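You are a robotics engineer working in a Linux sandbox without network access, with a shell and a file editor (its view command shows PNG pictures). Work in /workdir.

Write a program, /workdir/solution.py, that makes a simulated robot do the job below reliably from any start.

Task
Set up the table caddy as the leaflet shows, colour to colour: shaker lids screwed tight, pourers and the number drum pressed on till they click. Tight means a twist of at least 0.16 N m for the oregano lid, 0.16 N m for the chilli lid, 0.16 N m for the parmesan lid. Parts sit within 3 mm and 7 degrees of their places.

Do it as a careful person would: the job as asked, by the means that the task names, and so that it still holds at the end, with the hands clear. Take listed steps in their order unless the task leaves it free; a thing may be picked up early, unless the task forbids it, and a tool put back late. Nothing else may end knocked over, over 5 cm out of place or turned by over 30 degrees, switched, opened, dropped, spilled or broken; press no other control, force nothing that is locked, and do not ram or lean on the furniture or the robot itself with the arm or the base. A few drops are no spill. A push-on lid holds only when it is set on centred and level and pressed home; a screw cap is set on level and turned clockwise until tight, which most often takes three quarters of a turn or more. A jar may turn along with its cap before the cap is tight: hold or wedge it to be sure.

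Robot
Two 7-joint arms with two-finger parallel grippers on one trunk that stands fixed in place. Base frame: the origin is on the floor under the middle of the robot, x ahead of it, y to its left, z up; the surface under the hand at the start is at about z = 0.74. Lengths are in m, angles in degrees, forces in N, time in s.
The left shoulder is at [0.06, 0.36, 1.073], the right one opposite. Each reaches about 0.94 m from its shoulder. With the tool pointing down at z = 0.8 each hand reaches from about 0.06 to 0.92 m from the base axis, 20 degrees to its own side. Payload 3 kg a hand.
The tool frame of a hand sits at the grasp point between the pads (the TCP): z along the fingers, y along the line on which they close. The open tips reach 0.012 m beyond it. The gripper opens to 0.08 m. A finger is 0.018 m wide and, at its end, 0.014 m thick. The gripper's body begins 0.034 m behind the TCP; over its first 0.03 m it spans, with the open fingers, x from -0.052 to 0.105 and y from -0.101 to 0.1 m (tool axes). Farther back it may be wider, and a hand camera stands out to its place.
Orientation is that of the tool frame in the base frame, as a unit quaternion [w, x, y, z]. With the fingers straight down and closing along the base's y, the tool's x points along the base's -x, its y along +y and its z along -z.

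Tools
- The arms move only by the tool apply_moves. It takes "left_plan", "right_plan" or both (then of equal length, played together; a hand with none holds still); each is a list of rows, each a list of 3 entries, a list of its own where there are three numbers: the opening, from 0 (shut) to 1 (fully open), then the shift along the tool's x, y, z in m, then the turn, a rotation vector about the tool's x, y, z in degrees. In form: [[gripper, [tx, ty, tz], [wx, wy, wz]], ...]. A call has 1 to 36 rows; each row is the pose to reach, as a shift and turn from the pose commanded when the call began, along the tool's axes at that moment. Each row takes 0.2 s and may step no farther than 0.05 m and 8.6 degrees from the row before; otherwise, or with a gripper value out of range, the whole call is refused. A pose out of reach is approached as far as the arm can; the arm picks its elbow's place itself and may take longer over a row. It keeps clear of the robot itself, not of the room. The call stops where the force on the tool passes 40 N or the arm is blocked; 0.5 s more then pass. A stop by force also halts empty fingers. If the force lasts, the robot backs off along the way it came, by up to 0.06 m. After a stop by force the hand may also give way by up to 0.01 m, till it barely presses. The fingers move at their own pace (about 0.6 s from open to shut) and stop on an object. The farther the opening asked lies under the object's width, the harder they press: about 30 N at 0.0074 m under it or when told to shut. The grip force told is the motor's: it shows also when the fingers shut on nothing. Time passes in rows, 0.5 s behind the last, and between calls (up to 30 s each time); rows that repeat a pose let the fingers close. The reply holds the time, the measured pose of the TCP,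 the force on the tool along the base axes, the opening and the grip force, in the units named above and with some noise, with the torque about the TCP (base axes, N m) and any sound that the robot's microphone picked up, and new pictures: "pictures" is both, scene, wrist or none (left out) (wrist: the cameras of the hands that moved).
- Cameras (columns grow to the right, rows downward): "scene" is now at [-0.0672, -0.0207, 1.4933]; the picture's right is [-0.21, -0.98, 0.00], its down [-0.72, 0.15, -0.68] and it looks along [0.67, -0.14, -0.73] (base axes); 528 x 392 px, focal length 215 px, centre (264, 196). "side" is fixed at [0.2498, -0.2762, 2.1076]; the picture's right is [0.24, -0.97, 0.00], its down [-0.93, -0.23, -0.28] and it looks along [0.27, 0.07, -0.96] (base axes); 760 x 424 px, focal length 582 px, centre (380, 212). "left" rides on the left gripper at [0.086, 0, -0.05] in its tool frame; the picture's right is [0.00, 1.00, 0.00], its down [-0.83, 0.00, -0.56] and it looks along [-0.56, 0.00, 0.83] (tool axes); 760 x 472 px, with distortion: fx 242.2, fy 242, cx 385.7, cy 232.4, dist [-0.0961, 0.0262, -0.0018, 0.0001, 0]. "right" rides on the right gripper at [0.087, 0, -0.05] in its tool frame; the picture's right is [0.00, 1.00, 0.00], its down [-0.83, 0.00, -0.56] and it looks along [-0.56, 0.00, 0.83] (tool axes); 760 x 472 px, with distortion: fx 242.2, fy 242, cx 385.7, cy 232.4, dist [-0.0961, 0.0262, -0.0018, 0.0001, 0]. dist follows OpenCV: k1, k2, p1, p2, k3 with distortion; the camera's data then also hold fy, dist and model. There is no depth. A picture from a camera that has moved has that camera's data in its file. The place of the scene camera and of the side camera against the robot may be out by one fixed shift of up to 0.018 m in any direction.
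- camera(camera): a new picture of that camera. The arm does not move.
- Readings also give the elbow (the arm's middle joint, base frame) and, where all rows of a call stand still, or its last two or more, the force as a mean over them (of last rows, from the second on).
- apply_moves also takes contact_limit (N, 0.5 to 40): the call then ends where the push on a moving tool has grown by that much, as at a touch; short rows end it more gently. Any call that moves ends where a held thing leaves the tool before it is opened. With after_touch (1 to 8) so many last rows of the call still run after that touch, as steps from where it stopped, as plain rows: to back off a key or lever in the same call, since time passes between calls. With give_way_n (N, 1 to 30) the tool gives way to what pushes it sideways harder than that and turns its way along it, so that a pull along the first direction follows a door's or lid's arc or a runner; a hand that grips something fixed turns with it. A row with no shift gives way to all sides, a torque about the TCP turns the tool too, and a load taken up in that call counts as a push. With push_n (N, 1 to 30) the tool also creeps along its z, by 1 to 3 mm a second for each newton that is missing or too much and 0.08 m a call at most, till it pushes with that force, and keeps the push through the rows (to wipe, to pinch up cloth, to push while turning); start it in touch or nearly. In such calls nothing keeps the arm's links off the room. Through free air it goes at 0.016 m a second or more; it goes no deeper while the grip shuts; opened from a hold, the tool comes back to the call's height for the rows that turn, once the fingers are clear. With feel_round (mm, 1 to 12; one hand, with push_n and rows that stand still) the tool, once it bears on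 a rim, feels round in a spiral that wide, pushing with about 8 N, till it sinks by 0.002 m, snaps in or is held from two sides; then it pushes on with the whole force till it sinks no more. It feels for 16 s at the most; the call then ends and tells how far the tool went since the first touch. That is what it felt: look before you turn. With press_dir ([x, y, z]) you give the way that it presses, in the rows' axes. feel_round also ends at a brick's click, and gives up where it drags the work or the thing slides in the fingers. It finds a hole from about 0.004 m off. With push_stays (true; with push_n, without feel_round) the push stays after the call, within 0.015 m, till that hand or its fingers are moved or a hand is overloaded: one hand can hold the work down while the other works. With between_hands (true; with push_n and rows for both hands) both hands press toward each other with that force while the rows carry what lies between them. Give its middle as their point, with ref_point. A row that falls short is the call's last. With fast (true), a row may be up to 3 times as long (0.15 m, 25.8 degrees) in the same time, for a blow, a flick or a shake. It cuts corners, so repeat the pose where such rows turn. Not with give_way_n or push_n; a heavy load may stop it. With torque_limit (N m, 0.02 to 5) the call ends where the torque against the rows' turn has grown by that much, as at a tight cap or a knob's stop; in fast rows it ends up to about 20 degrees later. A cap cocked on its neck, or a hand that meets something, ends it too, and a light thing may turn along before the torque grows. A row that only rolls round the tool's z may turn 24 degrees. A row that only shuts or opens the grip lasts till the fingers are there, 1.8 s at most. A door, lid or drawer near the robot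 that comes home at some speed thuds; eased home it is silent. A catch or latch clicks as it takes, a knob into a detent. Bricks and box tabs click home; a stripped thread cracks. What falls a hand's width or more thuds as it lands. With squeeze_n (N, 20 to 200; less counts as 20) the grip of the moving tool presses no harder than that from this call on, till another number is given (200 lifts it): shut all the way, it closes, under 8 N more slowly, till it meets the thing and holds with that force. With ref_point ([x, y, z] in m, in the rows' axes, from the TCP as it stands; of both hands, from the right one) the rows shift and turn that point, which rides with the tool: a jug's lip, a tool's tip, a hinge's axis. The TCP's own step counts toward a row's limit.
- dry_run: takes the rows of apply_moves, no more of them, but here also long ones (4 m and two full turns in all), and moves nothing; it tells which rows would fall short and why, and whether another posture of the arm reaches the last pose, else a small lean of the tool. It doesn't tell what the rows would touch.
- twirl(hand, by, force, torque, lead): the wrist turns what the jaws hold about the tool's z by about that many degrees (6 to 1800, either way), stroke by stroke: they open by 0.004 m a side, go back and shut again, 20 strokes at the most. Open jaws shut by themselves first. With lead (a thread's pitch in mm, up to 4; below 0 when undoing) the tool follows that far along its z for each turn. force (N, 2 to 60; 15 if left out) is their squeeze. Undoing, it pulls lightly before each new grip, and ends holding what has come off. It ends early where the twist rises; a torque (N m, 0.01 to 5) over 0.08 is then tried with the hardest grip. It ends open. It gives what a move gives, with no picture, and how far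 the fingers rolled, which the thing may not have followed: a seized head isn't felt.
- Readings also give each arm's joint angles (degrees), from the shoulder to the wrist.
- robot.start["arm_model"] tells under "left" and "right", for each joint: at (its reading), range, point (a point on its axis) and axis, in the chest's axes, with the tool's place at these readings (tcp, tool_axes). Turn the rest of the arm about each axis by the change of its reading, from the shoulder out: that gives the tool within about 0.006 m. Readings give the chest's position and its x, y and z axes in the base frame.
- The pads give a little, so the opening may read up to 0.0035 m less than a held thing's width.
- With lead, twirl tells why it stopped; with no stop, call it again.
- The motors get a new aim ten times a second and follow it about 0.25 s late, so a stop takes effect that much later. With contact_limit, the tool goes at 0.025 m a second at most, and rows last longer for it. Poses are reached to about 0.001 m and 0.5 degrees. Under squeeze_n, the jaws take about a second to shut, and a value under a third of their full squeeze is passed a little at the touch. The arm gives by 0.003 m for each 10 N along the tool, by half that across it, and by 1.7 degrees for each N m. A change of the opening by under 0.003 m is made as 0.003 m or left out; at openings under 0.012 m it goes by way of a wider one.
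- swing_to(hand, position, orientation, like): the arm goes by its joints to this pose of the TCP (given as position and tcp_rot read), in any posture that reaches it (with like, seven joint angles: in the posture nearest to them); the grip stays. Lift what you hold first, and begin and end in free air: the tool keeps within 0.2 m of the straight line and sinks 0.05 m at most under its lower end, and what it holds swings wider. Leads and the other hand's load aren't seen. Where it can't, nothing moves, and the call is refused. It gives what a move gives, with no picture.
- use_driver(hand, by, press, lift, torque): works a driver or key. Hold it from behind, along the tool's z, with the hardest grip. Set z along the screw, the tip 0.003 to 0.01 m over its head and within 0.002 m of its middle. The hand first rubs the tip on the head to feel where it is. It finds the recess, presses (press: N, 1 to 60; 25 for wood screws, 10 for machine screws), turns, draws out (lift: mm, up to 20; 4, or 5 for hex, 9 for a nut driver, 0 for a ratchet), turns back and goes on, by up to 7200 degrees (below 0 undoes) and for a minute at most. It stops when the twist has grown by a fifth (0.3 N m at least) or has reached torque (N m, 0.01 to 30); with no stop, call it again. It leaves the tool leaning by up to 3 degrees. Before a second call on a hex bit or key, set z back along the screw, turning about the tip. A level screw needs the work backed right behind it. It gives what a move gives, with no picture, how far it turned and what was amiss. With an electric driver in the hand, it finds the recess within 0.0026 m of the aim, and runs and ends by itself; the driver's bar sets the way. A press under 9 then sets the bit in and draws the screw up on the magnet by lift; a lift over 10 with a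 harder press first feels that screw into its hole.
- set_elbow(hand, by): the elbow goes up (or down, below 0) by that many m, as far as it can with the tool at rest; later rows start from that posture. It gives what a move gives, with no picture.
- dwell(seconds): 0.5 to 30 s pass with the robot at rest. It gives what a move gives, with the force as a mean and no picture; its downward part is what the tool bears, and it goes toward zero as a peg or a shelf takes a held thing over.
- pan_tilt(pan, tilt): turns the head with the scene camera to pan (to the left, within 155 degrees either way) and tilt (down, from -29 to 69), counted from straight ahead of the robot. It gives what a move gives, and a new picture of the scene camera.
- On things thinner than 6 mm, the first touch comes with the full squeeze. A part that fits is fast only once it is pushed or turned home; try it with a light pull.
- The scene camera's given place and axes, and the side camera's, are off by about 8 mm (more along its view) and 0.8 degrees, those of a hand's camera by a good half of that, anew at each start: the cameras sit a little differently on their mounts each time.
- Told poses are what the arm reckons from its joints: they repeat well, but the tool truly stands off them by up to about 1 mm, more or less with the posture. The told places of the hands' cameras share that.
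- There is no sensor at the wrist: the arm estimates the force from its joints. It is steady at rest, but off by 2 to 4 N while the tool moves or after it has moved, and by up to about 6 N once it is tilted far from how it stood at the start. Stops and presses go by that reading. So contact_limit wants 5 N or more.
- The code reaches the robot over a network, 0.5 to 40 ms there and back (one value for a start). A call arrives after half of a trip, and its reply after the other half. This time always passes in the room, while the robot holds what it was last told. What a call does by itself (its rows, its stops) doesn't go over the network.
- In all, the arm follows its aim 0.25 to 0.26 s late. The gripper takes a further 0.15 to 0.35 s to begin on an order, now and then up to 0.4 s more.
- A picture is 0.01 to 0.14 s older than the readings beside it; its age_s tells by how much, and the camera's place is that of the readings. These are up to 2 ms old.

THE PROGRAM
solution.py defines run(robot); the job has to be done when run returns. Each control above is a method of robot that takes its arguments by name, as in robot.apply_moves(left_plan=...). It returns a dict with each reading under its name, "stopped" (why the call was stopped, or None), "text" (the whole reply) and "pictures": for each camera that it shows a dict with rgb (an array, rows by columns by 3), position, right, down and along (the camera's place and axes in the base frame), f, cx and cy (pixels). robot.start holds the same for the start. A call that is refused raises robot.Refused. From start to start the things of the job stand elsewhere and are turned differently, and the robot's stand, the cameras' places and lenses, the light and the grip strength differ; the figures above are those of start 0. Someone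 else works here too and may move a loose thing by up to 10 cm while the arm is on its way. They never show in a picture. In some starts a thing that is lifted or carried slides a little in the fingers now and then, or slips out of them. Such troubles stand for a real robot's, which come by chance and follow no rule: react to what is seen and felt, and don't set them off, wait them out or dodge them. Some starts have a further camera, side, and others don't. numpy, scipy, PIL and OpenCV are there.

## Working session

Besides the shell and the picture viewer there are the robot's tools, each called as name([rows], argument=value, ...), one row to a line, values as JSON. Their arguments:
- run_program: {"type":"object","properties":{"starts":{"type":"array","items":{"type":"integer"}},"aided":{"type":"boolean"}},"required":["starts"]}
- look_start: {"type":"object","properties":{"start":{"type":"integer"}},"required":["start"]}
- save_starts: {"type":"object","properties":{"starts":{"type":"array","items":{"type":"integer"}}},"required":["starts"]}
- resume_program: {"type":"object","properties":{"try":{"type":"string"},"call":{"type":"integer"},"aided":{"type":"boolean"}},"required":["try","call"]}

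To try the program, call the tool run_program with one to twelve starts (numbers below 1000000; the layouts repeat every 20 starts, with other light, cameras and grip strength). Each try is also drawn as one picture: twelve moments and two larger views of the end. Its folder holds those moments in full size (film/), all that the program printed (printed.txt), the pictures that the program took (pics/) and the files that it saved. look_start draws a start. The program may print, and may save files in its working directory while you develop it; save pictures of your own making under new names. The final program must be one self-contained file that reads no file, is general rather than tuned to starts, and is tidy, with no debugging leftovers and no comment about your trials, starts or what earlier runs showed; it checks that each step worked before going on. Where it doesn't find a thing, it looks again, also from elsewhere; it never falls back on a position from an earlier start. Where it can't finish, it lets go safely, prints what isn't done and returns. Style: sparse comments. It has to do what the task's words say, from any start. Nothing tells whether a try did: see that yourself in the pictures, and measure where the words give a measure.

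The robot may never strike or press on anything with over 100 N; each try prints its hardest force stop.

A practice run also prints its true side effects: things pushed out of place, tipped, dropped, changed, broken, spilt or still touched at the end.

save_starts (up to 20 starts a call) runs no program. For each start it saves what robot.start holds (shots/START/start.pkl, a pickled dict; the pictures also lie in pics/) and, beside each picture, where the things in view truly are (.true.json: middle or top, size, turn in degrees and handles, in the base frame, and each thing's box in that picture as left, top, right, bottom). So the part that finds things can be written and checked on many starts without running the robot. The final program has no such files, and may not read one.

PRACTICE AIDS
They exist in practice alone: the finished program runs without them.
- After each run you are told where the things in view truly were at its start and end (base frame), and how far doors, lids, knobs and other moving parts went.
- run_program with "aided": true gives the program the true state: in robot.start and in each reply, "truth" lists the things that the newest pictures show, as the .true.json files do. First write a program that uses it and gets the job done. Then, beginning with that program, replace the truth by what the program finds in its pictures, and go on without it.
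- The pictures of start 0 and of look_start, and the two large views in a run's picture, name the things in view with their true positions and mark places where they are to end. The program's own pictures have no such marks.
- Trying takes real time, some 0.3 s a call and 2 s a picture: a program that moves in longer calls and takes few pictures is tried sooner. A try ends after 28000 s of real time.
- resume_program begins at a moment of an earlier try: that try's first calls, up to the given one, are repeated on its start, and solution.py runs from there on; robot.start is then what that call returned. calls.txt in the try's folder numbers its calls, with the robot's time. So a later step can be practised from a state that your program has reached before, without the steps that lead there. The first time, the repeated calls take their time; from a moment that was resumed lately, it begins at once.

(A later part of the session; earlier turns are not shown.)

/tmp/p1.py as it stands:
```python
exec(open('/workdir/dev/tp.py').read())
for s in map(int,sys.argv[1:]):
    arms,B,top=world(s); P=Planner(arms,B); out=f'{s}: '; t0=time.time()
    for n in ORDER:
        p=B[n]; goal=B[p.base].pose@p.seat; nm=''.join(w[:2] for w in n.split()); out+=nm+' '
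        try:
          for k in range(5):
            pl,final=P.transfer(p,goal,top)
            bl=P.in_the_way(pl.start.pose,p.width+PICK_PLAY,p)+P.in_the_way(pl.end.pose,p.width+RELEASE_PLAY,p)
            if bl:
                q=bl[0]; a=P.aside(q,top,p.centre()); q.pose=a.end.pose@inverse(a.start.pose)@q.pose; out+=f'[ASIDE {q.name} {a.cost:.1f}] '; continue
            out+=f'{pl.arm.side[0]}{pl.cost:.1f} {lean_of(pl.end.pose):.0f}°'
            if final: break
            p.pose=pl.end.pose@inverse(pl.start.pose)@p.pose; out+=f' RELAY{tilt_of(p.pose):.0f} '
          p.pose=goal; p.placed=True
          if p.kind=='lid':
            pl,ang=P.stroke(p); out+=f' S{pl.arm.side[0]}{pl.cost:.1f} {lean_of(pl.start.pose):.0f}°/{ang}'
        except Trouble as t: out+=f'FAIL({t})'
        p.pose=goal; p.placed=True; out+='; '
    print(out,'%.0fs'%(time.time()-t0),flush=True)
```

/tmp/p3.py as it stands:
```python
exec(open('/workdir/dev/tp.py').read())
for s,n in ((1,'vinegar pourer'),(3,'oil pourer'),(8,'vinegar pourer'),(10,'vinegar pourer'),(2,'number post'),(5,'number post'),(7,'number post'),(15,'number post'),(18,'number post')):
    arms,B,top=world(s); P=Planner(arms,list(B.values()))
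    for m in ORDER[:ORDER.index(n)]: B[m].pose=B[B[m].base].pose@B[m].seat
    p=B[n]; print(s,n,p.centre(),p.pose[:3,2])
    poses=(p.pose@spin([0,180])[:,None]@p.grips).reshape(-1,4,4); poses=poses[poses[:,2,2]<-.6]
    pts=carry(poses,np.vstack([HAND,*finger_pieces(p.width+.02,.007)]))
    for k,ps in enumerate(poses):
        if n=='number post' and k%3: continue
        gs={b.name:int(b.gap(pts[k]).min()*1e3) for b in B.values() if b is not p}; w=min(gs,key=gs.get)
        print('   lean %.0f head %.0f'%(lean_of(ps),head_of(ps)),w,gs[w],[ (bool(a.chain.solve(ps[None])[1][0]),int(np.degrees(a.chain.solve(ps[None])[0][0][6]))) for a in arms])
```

```bash
cd /workdir && sed -n 1,420p src/p4.py
```

```text
# ---------------------------------------------------------------- the scene

LOAD_SIGMA = (0.004, 0.0006, 0.004, 0, 5, 0)
SURE, LIKELY = 0.5, 0.36


class Scene:
    """Where everything is, kept up to date from the wrist pictures."""

    def __init__(self):
        self.parts, self.caddy, self.leaflet = make_parts(), Caddy(), Leaflet()
        self.bodies = {body.name: body for body in (self.caddy, self.leaflet, *self.parts.values())}
        self.table = None

    def others(self, body):
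        return [other for other in self.bodies.values() if other is not body and other.pose is not None]

    def seek(self, body, views, **area):
        """The score of the best resting pose of a body in the views, and that pose."""
        return max((find(body, views, self.others(body), lying, self.table, **area) for lying in body.stances),
                   key=lambda item: item[0])

    def find_parts(self, views):
        """Finds the plainest parts first, since each find rules out look-alikes of the rest."""
        scores = {}
        for least in (0.65, SURE, LIKELY):
            for part in self.parts.values():
                if part.pose is None:
                    scores[part], pose = self.seek(part, views)
                    part.pose = pose if scores[part] > least else None
        return scores

    def goal(self, part):
        return self.bodies[part.base].pose @ part.seat

    def shift(self, body, pose):
        """Moves a body along with all that sits on it."""
        for part in self.parts.values():
            if part.placed and part.base == body.name:
                self.shift(part, pose @ inverse(body.pose) @ part.pose)
        body.pose = pose

    def mask(self, body, views):
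        """Hides whatever may stand in front of the body. Gives the share of it that stays in sight."""
        corners = carry(body.pose, body.key.corners())
        for view in views:
            eye = view.pose[:3, 3]
            reach = np.linalg.norm(body.centre() - eye) + body.radius
            view.hide([other for other in self.others(body)
                       if np.linalg.norm(other.centre() - eye) < reach and not (body.placed and other.name == body.base)
                       and carry(other.pose, other.corners)[:, 2].max() > corners[:, 2].min() + 0.004])
        return max(view.lookup(corners)[2].mean() for view in views)

    def measure(self, body, views, sigma, **options):
        self.mask(body, views)
        return align(body, body.pose, views, sigma, **options)

    def confirm(self, part, views, least_sight=0.4):
        """Checks a loose part's place, and finds it nearby if it has been moved. False if it is gone."""
        if self.mask(part, views) < least_sight:
            return True
        found = Matcher(part, views, part.stance(tilt_of(part.pose) > 45)).settle(part.pose)
        if found[0] < SURE:
            other = self.seek(part, views, centre=part.centre()[:2], reach=(0.15, 0.15))
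            found = other if other[0] > max(found[0] + 0.1, LIKELY + 0.05) else found
        if found[0] > LIKELY - 0.04:
            part.pose = found[1]
        return part.pose is found[1]

    def confirm_around(self, part, views):
        """Checks the places of the loose parts near this one."""
        for other in self.others(part):
            if isinstance(other, Part) and not other.placed and np.linalg.norm(other.centre() - part.centre()) < 0.25:
                self.confirm(other, views, 0.8)

    def track_caddy(self, views):
        """Follows small moves of the caddy."""
        fit = self.measure(self.caddy, views, (0.001, 0.001, 0.0005, 0, 0, 0.3))
        if fit.traced > 60 and fit.share < 0.7:
            wide = self.measure(self.caddy, views, (0.008, 0.008, 0.0005, 0, 0, 3), reaches=(16, 10, 6, 3, 2))
            if wide.share > 0.7 and wide.close > fit.close + 40:
                fit = wide
        if fit.share > 0.5:
            fit.pose[2, 3] = np.clip(fit.pose[2, 3], TABLE - 0.001, TABLE + 0.001)
            self.shift(self.caddy, fit.pose)
        elif fit.traced > 100 and fit.share < 0.35:
            raise Trouble("the caddy isn't where it was")

    def track_base(self, part, views):
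        self.track_caddy(views)
        base = self.bodies[part.base]
        if base is not self.caddy:
            sigma = (0.0002, 0.0002, 0, 0.5, 0.5, 0) if base.kind == "post" else (0.0005, 0.0005, 0, 0, 0, 0)
            fit = self.measure(base, views, sigma, reaches=(4, 2))
            if fit.share > 0.4:
                base.pose = fit.pose

    def load_in_view(self, arm, view, guess, reaches):
        """Where the view shows the held part, in the tool frame."""
        arm.load.pose = view.hand @ guess
        fit = self.measure(arm.load, [view], LOAD_SIGMA, pivot=view.hand, reaches=reaches)
        return fit._replace(pose=inverse(view.hand) @ fit.pose)

    def track_load(self, arm, view):
        """Follows a slide of the held part by comparing the view with the one from when it was gripped."""
        part = arm.load
        fit = self.load_in_view(arm, view, arm.seen.pose, (3, 2))
        if fit.share < 0.8 * arm.seen.share:
            wide = self.load_in_view(arm, view, arm.seen.pose, (16, 10, 6, 3, 2))
            if wide.share > fit.share + 0.2:
                fit = wide
        grasp = fit.pose @ inverse(arm.seen.pose) @ arm.grasp
        moved = np.linalg.norm(carry(grasp, part.corners) - carry(arm.grasp, part.corners), axis=1).max()
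        if moved > 0.0015 and fit.share > 0.7 * arm.seen.share:
            arm.grasp, arm.seen = grasp, fit
        part.pose = view.hand @ arm.grasp


# ---------------------------------------------------------------- the job

THREAD_TURN, THREAD_PITCH = 540, 0.003


class Outdated(Trouble):
    """Things aren't where they were when the move was planned."""


def probes(spacing):
    """Offsets on a hexagonal grid, the likeliest first; the cameras judge x less well than y."""
    grid = np.array([(i + j / 2, j * 0.866, 0) for i in range(-5, 6) for j in range(-3, 4)])
    return spacing * grid[np.argsort(np.hypot(grid[:, 0] + 0.01, 1.4 * grid[:, 1]))][:19]


class Job:
    def __init__(self, robot):
        self.robot = robot
        self.arms = [Arm(robot, "right"), Arm(robot, "left")]
        self.scene = Scene()
        self.planner = Planner(self.arms, self.scene.bodies)
        self.done = set()

    # Getting about

    def travel(self, arm, end, above=0.06):
        """Takes the hand over the things to a pose straight above end."""
        for other in self.arms if end is not arm.rest else []:
            if other is not arm:
                self.park(other)
        route = self.planner.route(arm, Station(arm.pose, arm.joints), end, arm.load, arm.grasp, above)
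        if not route:
            raise Trouble("no clear route")
        lift, stations = route
        if lift > 0.003:
            arm.rise(lift, hold=0)
        for station in stations:
            if arm.load and not arm.holds_load():
                raise Trouble("it slipped")
            arm.swing(station)

    def park(self, arm):
        if np.linalg.norm(arm.pose[:3, 3] - arm.rest.pose[:3, 3]) > 0.04:
            self.travel(arm, arm.rest, 0)

    def look_from(self, arm, poses):
        """A list with the view from the easiest of these poses; empty if none can be reached."""
        costs, joints = self.planner.postures(arm, poses, self.planner.crowding(poses, arm.opening, None))
        for k in np.argsort(costs + 0.2 * np.linalg.norm(joints - arm.joints, axis=1))[:3]:
            station = Station(poses[k], joints[k])
            if costs[k] < IN_THE_WAY and self.planner.route(arm, Station(arm.pose, arm.joints), station, above=0):
                self.travel(arm, station, 0)
                return [arm.look()]
        return []

    def look_at(self, arm, spot, headings, lean, distance):
        focus = carry(arm.camera.mount, np.array([[0, 0, distance]]))[0]
        return self.look_from(arm, frame(spot) @ tool(headings, lean) @ frame(-focus))

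    def look_down_on(self, spot, headings=np.arange(-90, 91, 30)):
        for arm in sorted(self.arms, key=lambda arm: -arm.sign * spot[1]):
            views = self.look_at(arm, spot, headings, 0, 0.33)
            if views:
                return views
        return []

    # Finding things

    def survey(self):
        """Finds the caddy, calibrates each wrist camera on it, and then finds the parts."""
        scene, caddy, views = self.scene, self.scene.caddy, []
        self.arms[1].swing(self.arms[1].rest)
        for arm in self.arms:
            side, wide, close = arm.sign, [], []
            for x, y, z, heading, lean in ((0.4, 0.3, 1.05, 0, 0), (0.58, 0.08, 1.08, 0, -10), (0.66, 0.38, 1.06, -60, 0)):
                wide += self.look_from(arm, frame([(x, y * side, z)]) @ tool(heading * side, lean))
            arm.camera.balance_on_table(wide)
            views += wide
            scene.table = table_top(views)
            if caddy.pose is None:
                self.find_caddy(views)
            self.find_leaflet(views)
            for heading, lean, distance in ((-30, -15, 0.27), (-100, -10, 0.28), (40, 0, 0.29), (-30, 15, 0.34)):
                close += self.look_at(arm, caddy.centre(), np.array([0, -12, 12]) + heading * side, lean, distance)
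            fit = align(caddy, caddy.pose, close, (0.01, 0.01, 0.001, 0, 0, 3), reaches=(14, 10, 6, 3, 2),
                        mount=(0.006,) * 3 + (0.6,) * 3)
            caddy.pose = up(TABLE - fit.pose[2, 3]) @ fit.pose
            views += close
        self.find_leaflet(views)
        scene.find_parts(views)
        for part in scene.parts.values():
            if part.pose is None:
                self.hunt(part)

    def find_caddy(self, views):
        """Finds the caddy, with whatever sits in it, in these views or else in further ones."""
        scene, caddy = self.scene, self.scene.caddy
        loose = [body for body in scene.others(caddy) if not body.placed]
        for spot in ((0.6, 0, TABLE), (0.6, -0.2, TABLE), (0.6, 0.2, TABLE), None):
            pose = find(caddy, views, loose, False, scene.table)[1]
            if pose is not None:
                last = pose if caddy.pose is None else caddy.pose
                caddy.pose = last
                scene.shift(caddy, pose)
                fit = scene.measure(caddy, views, (0.01, 0.01, 0, 0, 0, 3), reaches=(14, 10, 6, 3))
                scene.shift(caddy, fit.pose if fit.share > 0.3 else last)
                if fit.share > 0.3:
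                    return
            if spot:
                views = views + self.look_from(self.arms[0], frame([np.add(spot, (0, 0, 0.33))]) @ tool(0, -10))
        raise Trouble("the caddy can't be found")

    def check_caddy(self):
        """Looks at the caddy from above and makes sure of its place."""
        views = self.look_down_on(self.scene.caddy.centre())
        try:
            self.scene.track_caddy(views)
        except Trouble:
            self.find_caddy(views)
            self.scene.track_caddy(self.look_down_on(self.scene.caddy.centre()))
        return views

    def find_leaflet(self, views):
        leaflet, caddy = self.scene.leaflet, self.scene.caddy
        for view in views:
            view.hide([caddy])
        behind = frame(caddy.pose[:3, 3] + (0.33, 0, 0), (0, 0, -90))
        leaflet.pose = Matcher(leaflet, views, leaflet.stance(False)).search(behind, (0.1, 0.1), 12, rounds=7)

    def hunt(self, part):
        """Looks for a part from one place after another, beginning where it was last thought to be."""
        spots = [(x, y, TABLE) for x in (0.42, 0.68) for y in (-0.42, -0.15, 0.1, 0.35)]
        if part.pose is not None:
            last = np.r_[part.centre()[:2], TABLE]
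            spots = [last] + sorted(spots, key=lambda spot: np.linalg.norm(spot - last))
        part.pose, views, best = None, [], (LIKELY, None)
        for spot in spots:
            views = views[-2:] + self.look_down_on(spot)
            if views:
                best = max(best, self.scene.seek(part, views), key=lambda item: item[0])
            if best[0] > SURE:
                break
        part.pose = best[1]

    # Handling

    def pick(self, part, plan):
        arm, scene = plan.arm, self.scene
        planned, grip = part.pose, inverse(part.pose) @ plan.start.pose
        lying = tilt_of(planned) > 45
        opening = part.width + PICK_PLAY
        clear = carry(planned, part.key.corners() if lying else part.corners)[:, 2].max() + 0.02 - plan.start.pose[2, 3]
        self.travel(arm, plan.start, clear + 0.05)
        views = []
        for low in (False, True):
            if low:
                arm.set_fingers(opening)
                arm.move(up(clear) @ part.pose @ grip)
            views.append(arm.look())
            if not scene.confirm(part, views[-1:]):
                self.hunt(part)
                raise Outdated()
            scene.confirm_around(part, views[-1:])
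            moved = np.linalg.norm(carry(part.pose, part.corners) - carry(planned, part.corners), axis=1).max()
            if moved > 0.03 or self.planner.in_the_way(part.pose @ grip, opening, part):
                raise Outdated()
        sigma = (0.002, 0.002, 0.0005, 0, 0, 2 * (lying or part.turns > 0))
        fit = scene.measure(part, views, sigma, pivot=frame(part.centre()), reaches=(4, 2))
        part.pose = fit.pose if fit.share > 0.35 else part.pose
        part.pose = up(planned[2, 3] - part.pose[2, 3]) @ part.pose
        target = part.pose @ grip
        if np.linalg.norm((target - arm.aim)[:2, 3]) > 0.003:
            arm.move(up(clear) @ target, hold=0)
        arm.move(target, step=0.005, contact_limit=12)
        arm.set_fingers(0)
        arm.move(arm.aim)
        if abs(arm.width - part.width) > 0.005:
            arm.set_fingers(opening)
            raise Trouble("the fingers didn't close on it")
        arm.origin = plan.start._replace(pose=target), part.pose
        self.take_over(arm, part, grip)

    def take_over(self, arm, part, grip):
        """Works out how the part sits between the fingers that have just closed on it."""
        view = arm.look()
        held = inverse(view.hand) @ part.pose
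        held[:3] = Rotation.align_vectors([(0, 1, 0)], [held[:3, :3] @ grip[:3, 1]])[0].as_matrix() @ held[:3]
        held[1, 3] -= (held @ grip)[1, 3]
        part.pose = view.hand @ held
        fit = self.scene.measure(part, [view], (0.0005, 0.0005, 0.0003, 0, 0, 0), reaches=(4, 2))
        arm.load, arm.grasp = part, inverse(view.hand) @ fit.pose
        arm.seen = self.scene.load_in_view(arm, view, arm.grasp, (3, 2))
        arm.seen = self.scene.load_in_view(arm, view, arm.seen.pose, (3, 2))

    def check_load(self, arm):
        """Makes sure that the part is still held, and gives the view that shows how."""
        if abs(arm.width - arm.load.width) > 0.008:
            raise Trouble("it slipped")
        view = arm.look()
        self.scene.track_load(arm, view)
        return view

    def hand_for(self, arm, pose, near):
        """The hand's pose that brings the held part to pose, turned about its axis to come closest to near."""
        wish = inverse(pose) @ near @ arm.grasp
        angle = np.degrees(np.arctan2(wish[1, 0] - wish[0, 1], wish[0, 0] + wish[1, 1]))
        if arm.load.turns:
            angle = round(angle * arm.load.turns / 360) * 360 / arm.load.turns
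        return pose @ spin(angle) @ inverse(arm.grasp)

    def lower(self, arm, target):
        """Goes down toward target, and a little past it, till it touches. Gives the hand's height over target."""
        goal = up(-0.01) @ target
        arm.follow(line(arm.aim, goal, 0.003) + [goal], contact_limit=7)
        height = arm.pose[2, 3] - target[2, 3]
        arm.aim = up(height) @ target
        return height

    def release(self, arm, play):
        part = arm.load
        part.pose = arm.pose @ arm.grasp
        arm.load = arm.grasp = None
        arm.set_fingers(part.width + play)
        return max(0, carry(part.pose, part.corners)[:, 2].max() - arm.pose[2, 3]) + 0.025

    def set_down(self, arm, station, pose):
        """Puts the held part on the table."""
        part = arm.load
        self.travel(arm, station)
        if not arm.holds_load():
            raise Trouble("it slipped")
        self.scene.track_load(arm, arm.look())
        target = self.hand_for(arm, pose, station.pose)
        arm.move(up(0.012) @ target, hold=0)
        self.lower(arm, target)
        clear = self.release(arm, PICK_PLAY)
        part.pose = pose
        arm.rise(clear)

    def seat(self, plan):
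        """Puts the held part into or onto its base, trying neighbouring spots where it lands on the rim."""
        arm, part, scene = plan.arm, plan.arm.load, self.scene
        self.travel(arm, plan.end, part.entry + 0.05)
        views = [self.check_load(arm)]
        scene.track_caddy(views)
        arm.move(up(part.entry + 0.012) @ self.hand_for(arm, scene.goal(part), plan.end.pose))
        for offset in probes(0.001 if part.kind == "post" else 0.0014):
            scene.track_base(part, views + [self.check_load(arm)])
            views = []
            target = self.hand_for(arm, scene.goal(part), plan.end.pose)
            across = target[:3, 1] * (1, 1, 0)
            target = frame(offset[0] * np.cross((0, 0, 1), across) + offset[1] * across) @ target
            arm.move(up(part.entry + 0.004) @ target, hold=0)
            height = self.lower(arm, target)
            if not -0.006 < height < part.entry + 0.006:
                raise Trouble(f"the {part.base} isn't where it was")
            if height < part.entry - 0.003 and self.press_home(arm, target):
                break
            arm.move(up(part.entry + 0.01) @ target)
        else:
            raise Trouble("it won't go in")
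        clear = self.release(arm, RELEASE_PLAY)
        part.pose, part.placed = scene.goal(part), True
        scene.caddy.empty.discard(part.name)
        arm.rise(clear)

    def press_home(self, arm, target):
        """Pushes a part that has entered its place the rest of the way. Tells whether it got there."""
        if arm.load.kind in ("pourer", "drum"):
            for force in (26, 30):
                if not arm.clicked:
                    arm.push([arm.aim] * 8, force)
            return arm.clicked
        if arm.pose[2, 3] - target[2, 3] > 0.003:
            arm.push([arm.aim] * 6, 12)
        return arm.pose[2, 3] - target[2, 3] < 0.45 * arm.load.entry

    def screw(self, lid):
        """Turns the lid with the fingertips on its top; their push keeps the shaker from turning along."""
        plan, angle = self.planner.stroke(lid)
        if not angle:
            raise Trouble("no room to turn it")
        arm, offset = plan.arm, frame(-lid.pose[:3, 3]) @ plan.start.pose
        self.travel(arm, plan.start, 0.05)
        arm.set_fingers(TIP_OPENING)
        views = [arm.look()]
        self.scene.track_caddy(views)
        fit = self.scene.measure(lid, views, (0.001, 0.001, 0, 0, 0, 0), reaches=(4, 2))
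        lid.pose = fit.pose if fit.share > 0.35 else lid.pose
        axis = frame(lid.pose[:3, 3])
        start = axis @ offset
        arm.move(up(0.003) @ start)
        arm.push([arm.aim] * 6, 30)
        heights, span, tight = [arm.pose[2, 3]], int(np.ceil(120 / angle)), False
        while not tight and len(heights) * angle < 3 * THREAD_TURN:
            end = up(arm.aim[2, 3] - start[2, 3]) @ axis @ spin(-angle) @ offset
            arm.push([arm.aim] * 3 + line(arm.aim, end) + [end], 30)
            heights.append(arm.pose[2, 3])
            arm.rise(0.016, step=0.008)
            above = up(arm.aim[2, 3] - start[2, 3]) @ start
```

```bash
cd /workdir && sed -n 400,560p src/p4.py
```

```text
        plan, angle = self.planner.stroke(lid)
        if not angle:
            raise Trouble("no room to turn it")
        arm, offset = plan.arm, frame(-lid.pose[:3, 3]) @ plan.start.pose
        self.travel(arm, plan.start, 0.05)
        arm.set_fingers(TIP_OPENING)
        views = [arm.look()]
        self.scene.track_caddy(views)
        fit = self.scene.measure(lid, views, (0.001, 0.001, 0, 0, 0, 0), reaches=(4, 2))
        lid.pose = fit.pose if fit.share > 0.35 else lid.pose
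        axis = frame(lid.pose[:3, 3])
        start = axis @ offset
        arm.move(up(0.003) @ start)
        arm.push([arm.aim] * 6, 30)
        heights, span, tight = [arm.pose[2, 3]], int(np.ceil(120 / angle)), False
        while not tight and len(heights) * angle < 3 * THREAD_TURN:
            end = up(arm.aim[2, 3] - start[2, 3]) @ axis @ spin(-angle) @ offset
            arm.push([arm.aim] * 3 + line(arm.aim, end) + [end], 30)
            heights.append(arm.pose[2, 3])
            arm.rise(0.016, step=0.008)
            above = up(arm.aim[2, 3] - start[2, 3]) @ start
            arm.follow(line(arm.aim, above, turn=24) + [above, up(-0.013) @ above], fast=True)
            tight = (len(heights) - 1) * angle > THREAD_TURN + 60 and heights[-1 - span] - heights[-1] < 0.00045
        sink = heights[0] - heights[-1]
        lid.pose = up(-sink) @ lid.pose
        arm.rise(0.03)
        if not tight or abs(heights[-1] - start[2, 3] + THREAD_PITCH * THREAD_TURN / 360) > 0.004 or sink < 0.002:
            lid.placed = False
            raise Trouble("it didn't screw down")

    # The steps of the job

    def clear_away(self, part, shun):
        plan = self.planner.aside(part, self.scene.table, shun)
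        rest = plan.end.pose @ inverse(plan.start.pose) @ part.pose
        self.pick(part, plan)
        self.set_down(plan.arm, plan.end, rest)
        raise Outdated()

    def make_room(self):
        """Moves parts that would get hemmed in, and draws the caddy nearer if its far side lacks room."""
        caddy, planner = self.scene.caddy, self.planner
        plan = planner.caddy_move()
        goal, blockers = caddy.pose, []
        if plan:
            goal = plan.end.pose @ inverse(plan.start.pose) @ caddy.pose
            swept = planner.gaps(carry(np.array(line(caddy.pose, goal, 0.01)), caddy.key.skin()), [caddy])
            blockers = [body for body, gap in swept.items() if gap.min() < 0.006 and isinstance(body, Part)]
            for station in (plan.start, plan.end):
                blockers += planner.in_the_way(station.pose, RIM_WIDTH + PICK_PLAY, caddy)
        for blocker in blockers or planner.hemmed_in(goal):
            self.clear_away(blocker, carry(goal, caddy.key.skin()))
        if plan:
            self.draw_caddy(plan, goal)

    def draw_caddy(self, plan, goal):
        arm, caddy, opening = plan.arm, self.scene.caddy, RIM_WIDTH + PICK_PLAY
        grip = inverse(caddy.pose) @ plan.start.pose
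        self.travel(arm, plan.start, 0.08)
        arm.set_fingers(opening)
        self.scene.track_caddy([arm.look()])
        arm.move(up(0.02) @ caddy.pose @ grip, hold=0)
        arm.move(caddy.pose @ grip, step=0.005, contact_limit=12)
        arm.set_fingers(0)
        arm.follow(line(arm.aim, plan.end.pose, 0.005, 3))
        caddy.pose = goal
        arm.set_fingers(opening)
        arm.rise(0.06)
        self.check_caddy()

    def install(self, part):
        """Takes the part to its place, by way of the table if it has to be gripped anew."""
        scene = self.scene
        if not part.placed:
            if part.pose is None:
                self.hunt(part)
            if part.pose is None:
                raise Trouble("it can't be found")
            plan, final = self.planner.transfer(part, scene.goal(part), scene.table)
            for station, play in ((plan.start, PICK_PLAY), (plan.end, RELEASE_PLAY)):
                for blocker in self.planner.in_the_way(station.pose, part.width + play, part):
                    self.clear_away(blocker, station.pose[None, :3, 3])
            rest = plan.end.pose @ inverse(plan.start.pose) @ part.pose
            self.pick(part, plan)
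            if not final:
                self.set_down(plan.arm, plan.end, rest)
                part.relayed = True
                raise Outdated()
            self.seat(plan)
        if part.kind == "lid":
            self.screw(part)
        self.done.add(part.name)

    def let_go(self, arm):
        """Puts what a hand holds back where it came from, or else straight down."""
        try:
            if arm.holds_load():
                self.set_down(arm, *arm.origin)
        except Trouble:
            if arm.holds_load():
                drop = carry(arm.pose @ arm.grasp, arm.load.corners)[:, 2].min() - TABLE
                self.lower(arm, up(-drop) @ arm.aim)
                arm.rise(self.release(arm, PICK_PLAY))

    def recover(self):
        """Frees the hands, and looks for the caddy and for what they have lost."""
        for arm in self.arms:
            self.let_go(arm)
            lost = arm.load
            if lost:
                self.release(arm, PICK_PLAY)
                self.hunt(lost)
        self.check_caddy()

    def attempt(self, name, step, *arguments):
        """Runs a step till it works, or has failed four times."""
        failures, failed = 0, any(arm.load for arm in self.arms)
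        for _ in range(14):
            try:
                if failed:
                    self.recover()
                    failed = False
                if failures < 4:
                    step(*arguments)
                return
            except Outdated:
                pass
            except (Trouble, self.robot.Refused) as trouble:
                print(f"{name}: {trouble}")
                failures, failed = failures + 1, True

    def run(self):
        self.survey()
        self.attempt("table caddy", self.make_room)
        for part in map(self.scene.parts.get, ORDER * 2):
            if part.name not in self.done and part.base in (self.scene.caddy.name, *self.done):
                self.attempt(part.name, self.install, part)

    def finish(self):
        for step, arm in product((self.let_go, self.park), self.arms):
            try:
                step(arm)
            except (Trouble, self.robot.Refused) as trouble:
                print(f"{arm.side} arm: {trouble}")


def run(robot):
    job = Job(robot)
    try:
        job.run()
    except (Trouble, robot.Refused) as trouble:
        print(f"Stopped: {trouble}")
    finally:
        job.finish()
    missing = [name for name in ORDER if name not in job.done]
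    print("Not done: " + ", ".join(missing) if missing else "The caddy is set up.")
```

```bash
cd /workdir && sed -n 320,350p src/p1.py; sed -n 1,215p src/p3.py
```

```text
        colour = COLOURS[fill]
        parts.append(Part(fill + " lid", [Solid(0, 0.016, 0.0225, side=colour, ends=colour)], 0.045,
                          fill + " shaker", 0.069, 0.007).allow([0], (-40, -30, -20, -10, 0, 10, 18, 25)))
    for fill in LIQUIDS:
        parts.append(Part(fill + " cruet", [
            Solid(0.005, 0.0365, 0.024, side="filled"), Solid(0.0365, 0.064, 0.0243, side=COLOURS[fill]),
            Solid(0.064, 0.085, 0.024, side="filled"), Solid(0, 0.095, 0.024),
            Solid(0.095, 0.108, 0.019), Solid(0.108, 0.13, 0.011)], 0.022).allow([0.123], range(-20, 31, 10), best=15))
    for fill in SPICES:
        parts.append(Part(fill + " shaker", [
            Solid(0.005, 0.031, 0.022, side="filled"), Solid(0.031, 0.047, 0.0223, side=COLOURS[fill]),
            Solid(0.047, 0.058, 0.022, side="filled"), Solid(0, 0.064, 0.022), Solid(0.064, 0.076, 0.019)], 0.044)
            .allow((0.062, 0.068), range(-40, 41, 10)))
    for fill in LIQUIDS:
        parts.append(Part(fill + " pourer", [
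            Solid(0, 0.019, 0.015, side=COLOURS[fill], ends=COLOURS[fill]), Solid(0.019, 0.024, 0.009),
            Solid(0.024, 0.052, 0.001, side="filled"), Solid(0.024, 0.052, 0.005)], 0.03,
            fill + " cruet", 0.117, 0.013, lying=True).allow([0.011], SIDE_LEANS, best=45))
    parts.append(Part("number post", [
        Solid(0, 0.13, a=0.01, b=0.01, side="wood", ends="wood"), Solid(0.13, 0.142, 0.004, side="yellow")], 0.02,
        turns=4, lying=True).allow([0.118], range(-20, 31, 10))
        .allow((0.015, 0.04, 0.065, 0.085, 0.1, 0.118), SIDE_LEANS, best=45))
    parts.append(Part("number drum", [Solid(0, 0.04, 0.021, side="white", ends="white")], 0.042,
                      "number post", 0.13, 0.012).allow([0.026], range(-30, 31, 10)))
    parts.append(Part("toothpick dispenser", [
        Solid(0, 0.05, 0.016, side="white"), Solid(0.05, 0.064, 0.013, side="filled"), Solid(0.05, 0.072, 0.016)], 0.032)
        .allow([0.054], range(-40, 41, 10)))
    return {part.name: part for part in parts}


# ---------------------------------------------------------------- arms

HOME = np.radians([20, -10, 0, 125, 0, 65, 20])
FULL_OPENING = 0.08
Station = namedtuple("Station", "pose joints")


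class Trouble(Exception):
    """A step didn't work."""


def angle_about(axes, start, end):
    across = (np.cross(start, end) * axes).sum(-1)
    return np.arctan2(across, (start * end).sum(-1) - (start * axes).sum(-1) * (end * axes).sum(-1))


def line(start, end, step=0.045, turn=8):
    """Rows that lead straight from one pose to another."""
    change = steps_of(inverse(start) @ end)
    count = int(max(1, np.ceil(max(np.linalg.norm(change[:3]) / step, np.linalg.norm(change[3:]) / turn))))
    rows = np.arange(1, count + 1)[:, None] / count * change
    return list(start @ frame(rows[:, :3], rows[:, 3:]))


class Chain:
    """The kinematics of one arm, for many postures at once; joint angles are in radians."""

    def __init__(self, start, side):
        model, chest = start["arm_model"][side], np.array(start["chest position"])
        self.zero, self.limits = np.radians(model["at"]), np.radians(model["range"])
        self.limits[3, 0] = np.radians(30)  # the elbow is straight here
        self.points, self.axes = model["point"] + chest, unit(np.array(model["axis"]))
        self.cross = np.array([np.cross(np.eye(3), axis) for axis in self.axes])
        self.tcp = frame(model["tcp"] + chest, Rotation.from_matrix(np.array(model["tool_axes"]).T).as_rotvec(degrees=True))

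    def forward(self, joints):
        """The poses of the TCP, and a point on each joint's axis with its direction."""
        pose = np.tile(np.eye(4), (len(joints), 1, 1))
        points, axes = [], []
        for point, axis, cross, angle in zip(self.points, self.axes, self.cross, (joints - self.zero).T[..., None, None]):
            points.append(pose[:, :3, :3] @ point + pose[:, :3, 3])
            axes.append(pose[:, :3, :3] @ axis)
            pose[:, :3, :3] = pose[:, :3, :3] @ (np.eye(3) + np.sin(angle) * cross + (1 - np.cos(angle)) * (cross @ cross))
            pose[:, :3, 3] = points[-1] - pose[:, :3, :3] @ point
        return pose @ self.tcp, np.stack(points, 1), np.stack(axes, 1)

    def links(self, joints):
        """Centres of balls that cover the arm from the shoulder to the flange."""
        pose, points, _ = self.forward(joints)
        stops = [points[:, 1], points[:, 3], points[:, 5], points[:, 6], pose[:, :3, 3] - 0.18 * pose[:, :3, 2]]
        return np.concatenate([np.linspace(a, b, count + 1, axis=1)[:, 1:]
                               for a, b, count in zip(stops, stops[1:], (4, 7, 2, 1))], 1)

    def guess(self, poses):
        joints = np.tile(HOME, (len(poses), 1))
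        now, points, axes = self.forward(joints)
        wrist = poses[:, :3, 3] - 0.2 * poses[:, :3, 2]
        joints[:, 0] += angle_about(axes[:, 0], now[:, :3, 3] - points[:, 0], wrist - points[:, 0])
        now, _, axes = self.forward(joints)
        middle = self.limits[6].mean()
        roll = joints[:, 6] + angle_about(axes[:, 6], now[:, :3, 1], poses[:, :3, 1])
        joints[:, 6] = middle + (roll - middle + np.pi) % (2 * np.pi) - np.pi
        return joints

    def solve(self, poses, joints=None, rounds=20):
        """The postures nearest to the given ones that reach the poses, and whether they do."""
        low, high = self.limits[:, 0] + 0.05, self.limits[:, 1] - 0.05
        joints = np.clip(self.guess(poses) if joints is None else joints, low, high)
        for _ in range(rounds):
            now, points, axes = self.forward(joints)
            twist = np.cross(now[:, :3, :3], poses[:, :3, :3], axis=1).sum(2)
            error = np.hstack([poses[:, :3, 3] - now[:, :3, 3], 0.15 * twist])
            if abs(error).max(initial=0) < 1e-4:
                break
            slopes = np.concatenate([np.cross(axes, now[:, None, :3, 3] - points), 0.3 * axes], 2)
            for _ in range(2):
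                normal = np.swapaxes(slopes, 1, 2) @ slopes + 2e-4 * np.eye(6)
                change = (slopes @ np.linalg.solve(normal, error[..., None]))[..., 0]
                slopes = slopes * ~((joints <= low) & (change < 0) | (joints >= high) & (change > 0))[..., None]
            joints = np.clip(joints + change / np.maximum(1, abs(change).max(1, keepdims=True) / 0.4), low, high)
        return joints, (abs(error).max(1) < 5e-4) & ((now[:, :3, :3] * poses[:, :3, :3]).sum((1, 2)) > 2)

    def strain(self, joints):
        """A cost that grows as joints near their limits."""
        margin = np.degrees(np.minimum(joints - self.limits[:, 0], self.limits[:, 1] - joints))
        return 2 * (ramp(margin, 30, 0) ** 2).sum(-1)


class Arm:
    """One arm, with the pose it was last sent to (aim) and the part it holds (load, at grasp in the tool frame)."""

    def __init__(self, robot, side):
        self.robot, self.side = robot, side
        self.sign = 1 if side == "left" else -1
        self.chain = Chain(robot.start, side)
        self.note(robot.start)
        self.aim, self.opening = self.pose, FULL_OPENING
        self.camera = Camera(robot.start["pictures"][side], self.pose)
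        self.load = self.grasp = self.seen = self.origin = None
        rest = frame((0.3, 0.48 * self.sign, 1.12)) @ tool(0, 0)
        self.rest = Station(rest, self.chain.solve(rest[None])[0][0])

    def note(self, reply):
        w, x, y, z = reply[self.side + "_tcp_rot"]
        self.pose = frame(reply[self.side + "_position"], Rotation.from_quat([x, y, z, w]).as_rotvec(degrees=True))
        self.joints = np.radians(reply[self.side + "_joint angles"])
        self.width = reply[self.side + "_gripper_width"]
        self.force = np.array(reply.get(self.side + "_mean force", reply[self.side + "_contact_force"]))
        self.text, self.stopped = reply.get("text", ""), reply.get("stopped")
        self.clicked = any("heard" in row and ("snap" in row or "click" in row) for row in self.text.splitlines())

    def follow(self, poses, opening=None, **options):
        """Plays the poses as rows. Tells whether it got through them."""
        self.opening = self.opening if opening is None else min(opening, FULL_OPENING)
        for first in range(0, len(poses), 36):
            batch = poses[first:first + 36]
            steps = [steps_of(inverse(self.aim) @ pose).round(6).tolist() for pose in batch]
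            rows = [[self.opening / FULL_OPENING, step[:3], step[3:]] for step in steps]
            self.note(self.robot.apply_moves(**{self.side + "_plan": rows}, **options))
            if self.stopped or "out of reach" in self.text:
                self.aim = self.pose
                return False
            self.aim = batch[-1]
        return True

    def move(self, pose, opening=None, step=0.045, hold=1, **options):
        """Moves straight to a pose in free air."""
        if not self.follow(line(self.aim, pose, step) + [pose] * hold, opening, **options):
            raise Trouble(f"the {self.side} arm was held up: {self.stopped}")
        slack = steps_of(inverse(pose) @ self.pose)
        if hold and (np.linalg.norm(slack[:3]) > 0.0012 or np.linalg.norm(slack[3:]) > 0.4):
            self.aim = self.pose

    def rise(self, height, **options):
        self.move(up(height) @ self.aim, **options)

    def push(self, poses, force):
        """Plays the poses while pushing down, and takes the height that this leads to as its aim."""
        if self.follow(poses, push_n=force, press_dir=(-self.aim[2, :3]).tolist()):
            self.aim = up(self.pose[2, 3] - self.aim[2, 3]) @ self.aim

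    def set_fingers(self, opening):
        self.follow([self.aim], opening)

    def holds_load(self):
        return self.load is not None and self.width > 0.004

    def swing(self, station, splits=3):
        """Goes by the joints to a station; a swing that is refused is tried in halves."""
        x, y, z, w = Rotation.from_matrix(station.pose[:3, :3]).as_quat()
        try:
            self.note(self.robot.swing_to(hand=self.side, position=station.pose[:3, 3].tolist(),
                                          orientation=[w, x, y, z], like=np.degrees(station.joints).tolist()))
        except self.robot.Refused as refusal:
            if not splits:
                raise Trouble(f"the {self.side} arm can't go there: {refusal}") from None
            joints = (self.joints + station.joints) / 2
            self.swing(Station(self.chain.forward(joints[None])[0][0], joints), splits - 1)
            self.swing(station, splits - 1)
            return
        self.aim = self.pose if self.stopped else station.pose
        if self.stopped:
            raise Trouble(f"the {self.side} arm was held up: {self.stopped}")

    def look(self):
        picture = self.robot.camera(camera=self.side)["pictures"][self.side]
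        return View(self.camera, picture, self.pose[:3, 3], self.width)


# ---------------------------------------------------------------- planning

Plan = namedtuple("Plan", "cost arm start end")
PICK_PLAY, RELEASE_PLAY, TIP_OPENING = 0.014, 0.005, 0.029
IN_THE_WAY, RELAY_COST = 25, 4
FLOORS = (0.17, 0.2, 0.24, 0.14, 0.29, 0.11, 0.08, 0.05)  # heights to pass over the table at, the safest first


def hand_points(opening):
    return np.vstack([HAND, *finger_pieces(opening, 0.007)]).astype(np.float32)


def least_cost(holds):
    return min(costs.min() for costs, _, _ in holds.values())


class Planner:
    """Chooses grips, postures and routes that keep clear of the known bodies."""

    def __init__(self, arms, bodies):
        self.arms, self.bodies = arms, bodies

    def gaps(self, points, skip=(), far=0.03):
        """For each body that comes within far of them, its distance to each set of points."""
        points = points.astype(np.float32)
        low, high = points.min((0, 1)) - far, points.max((0, 1)) + far
        gaps = {}
        for body in self.bodies.values():
            if body.pose is not None and body not in skip:
                corners = carry(body.pose, body.corners)
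                least, most = corners.min(0), corners.max(0)
                if (least < high).all() and (most > low).all():
                    near = points[..., 2] < most[2] + far
                    for k in (0, 1):
                        near &= abs(points[..., k] - (least[k] + most[k]) / 2) < (most[k] - least[k]) / 2 + far
                    gap = np.full(near.shape, far, np.float32)
                    gap[near] = body.gap(points[near])
                    gaps[body] = gap.min(1)
        return gaps

    def least_gap(self, points, skip=(), far=0.03):
        return np.min([np.full(len(points), far), *self.gaps(points, skip, far).values()], 0)

    def crowding(self, poses, opening, part):
```

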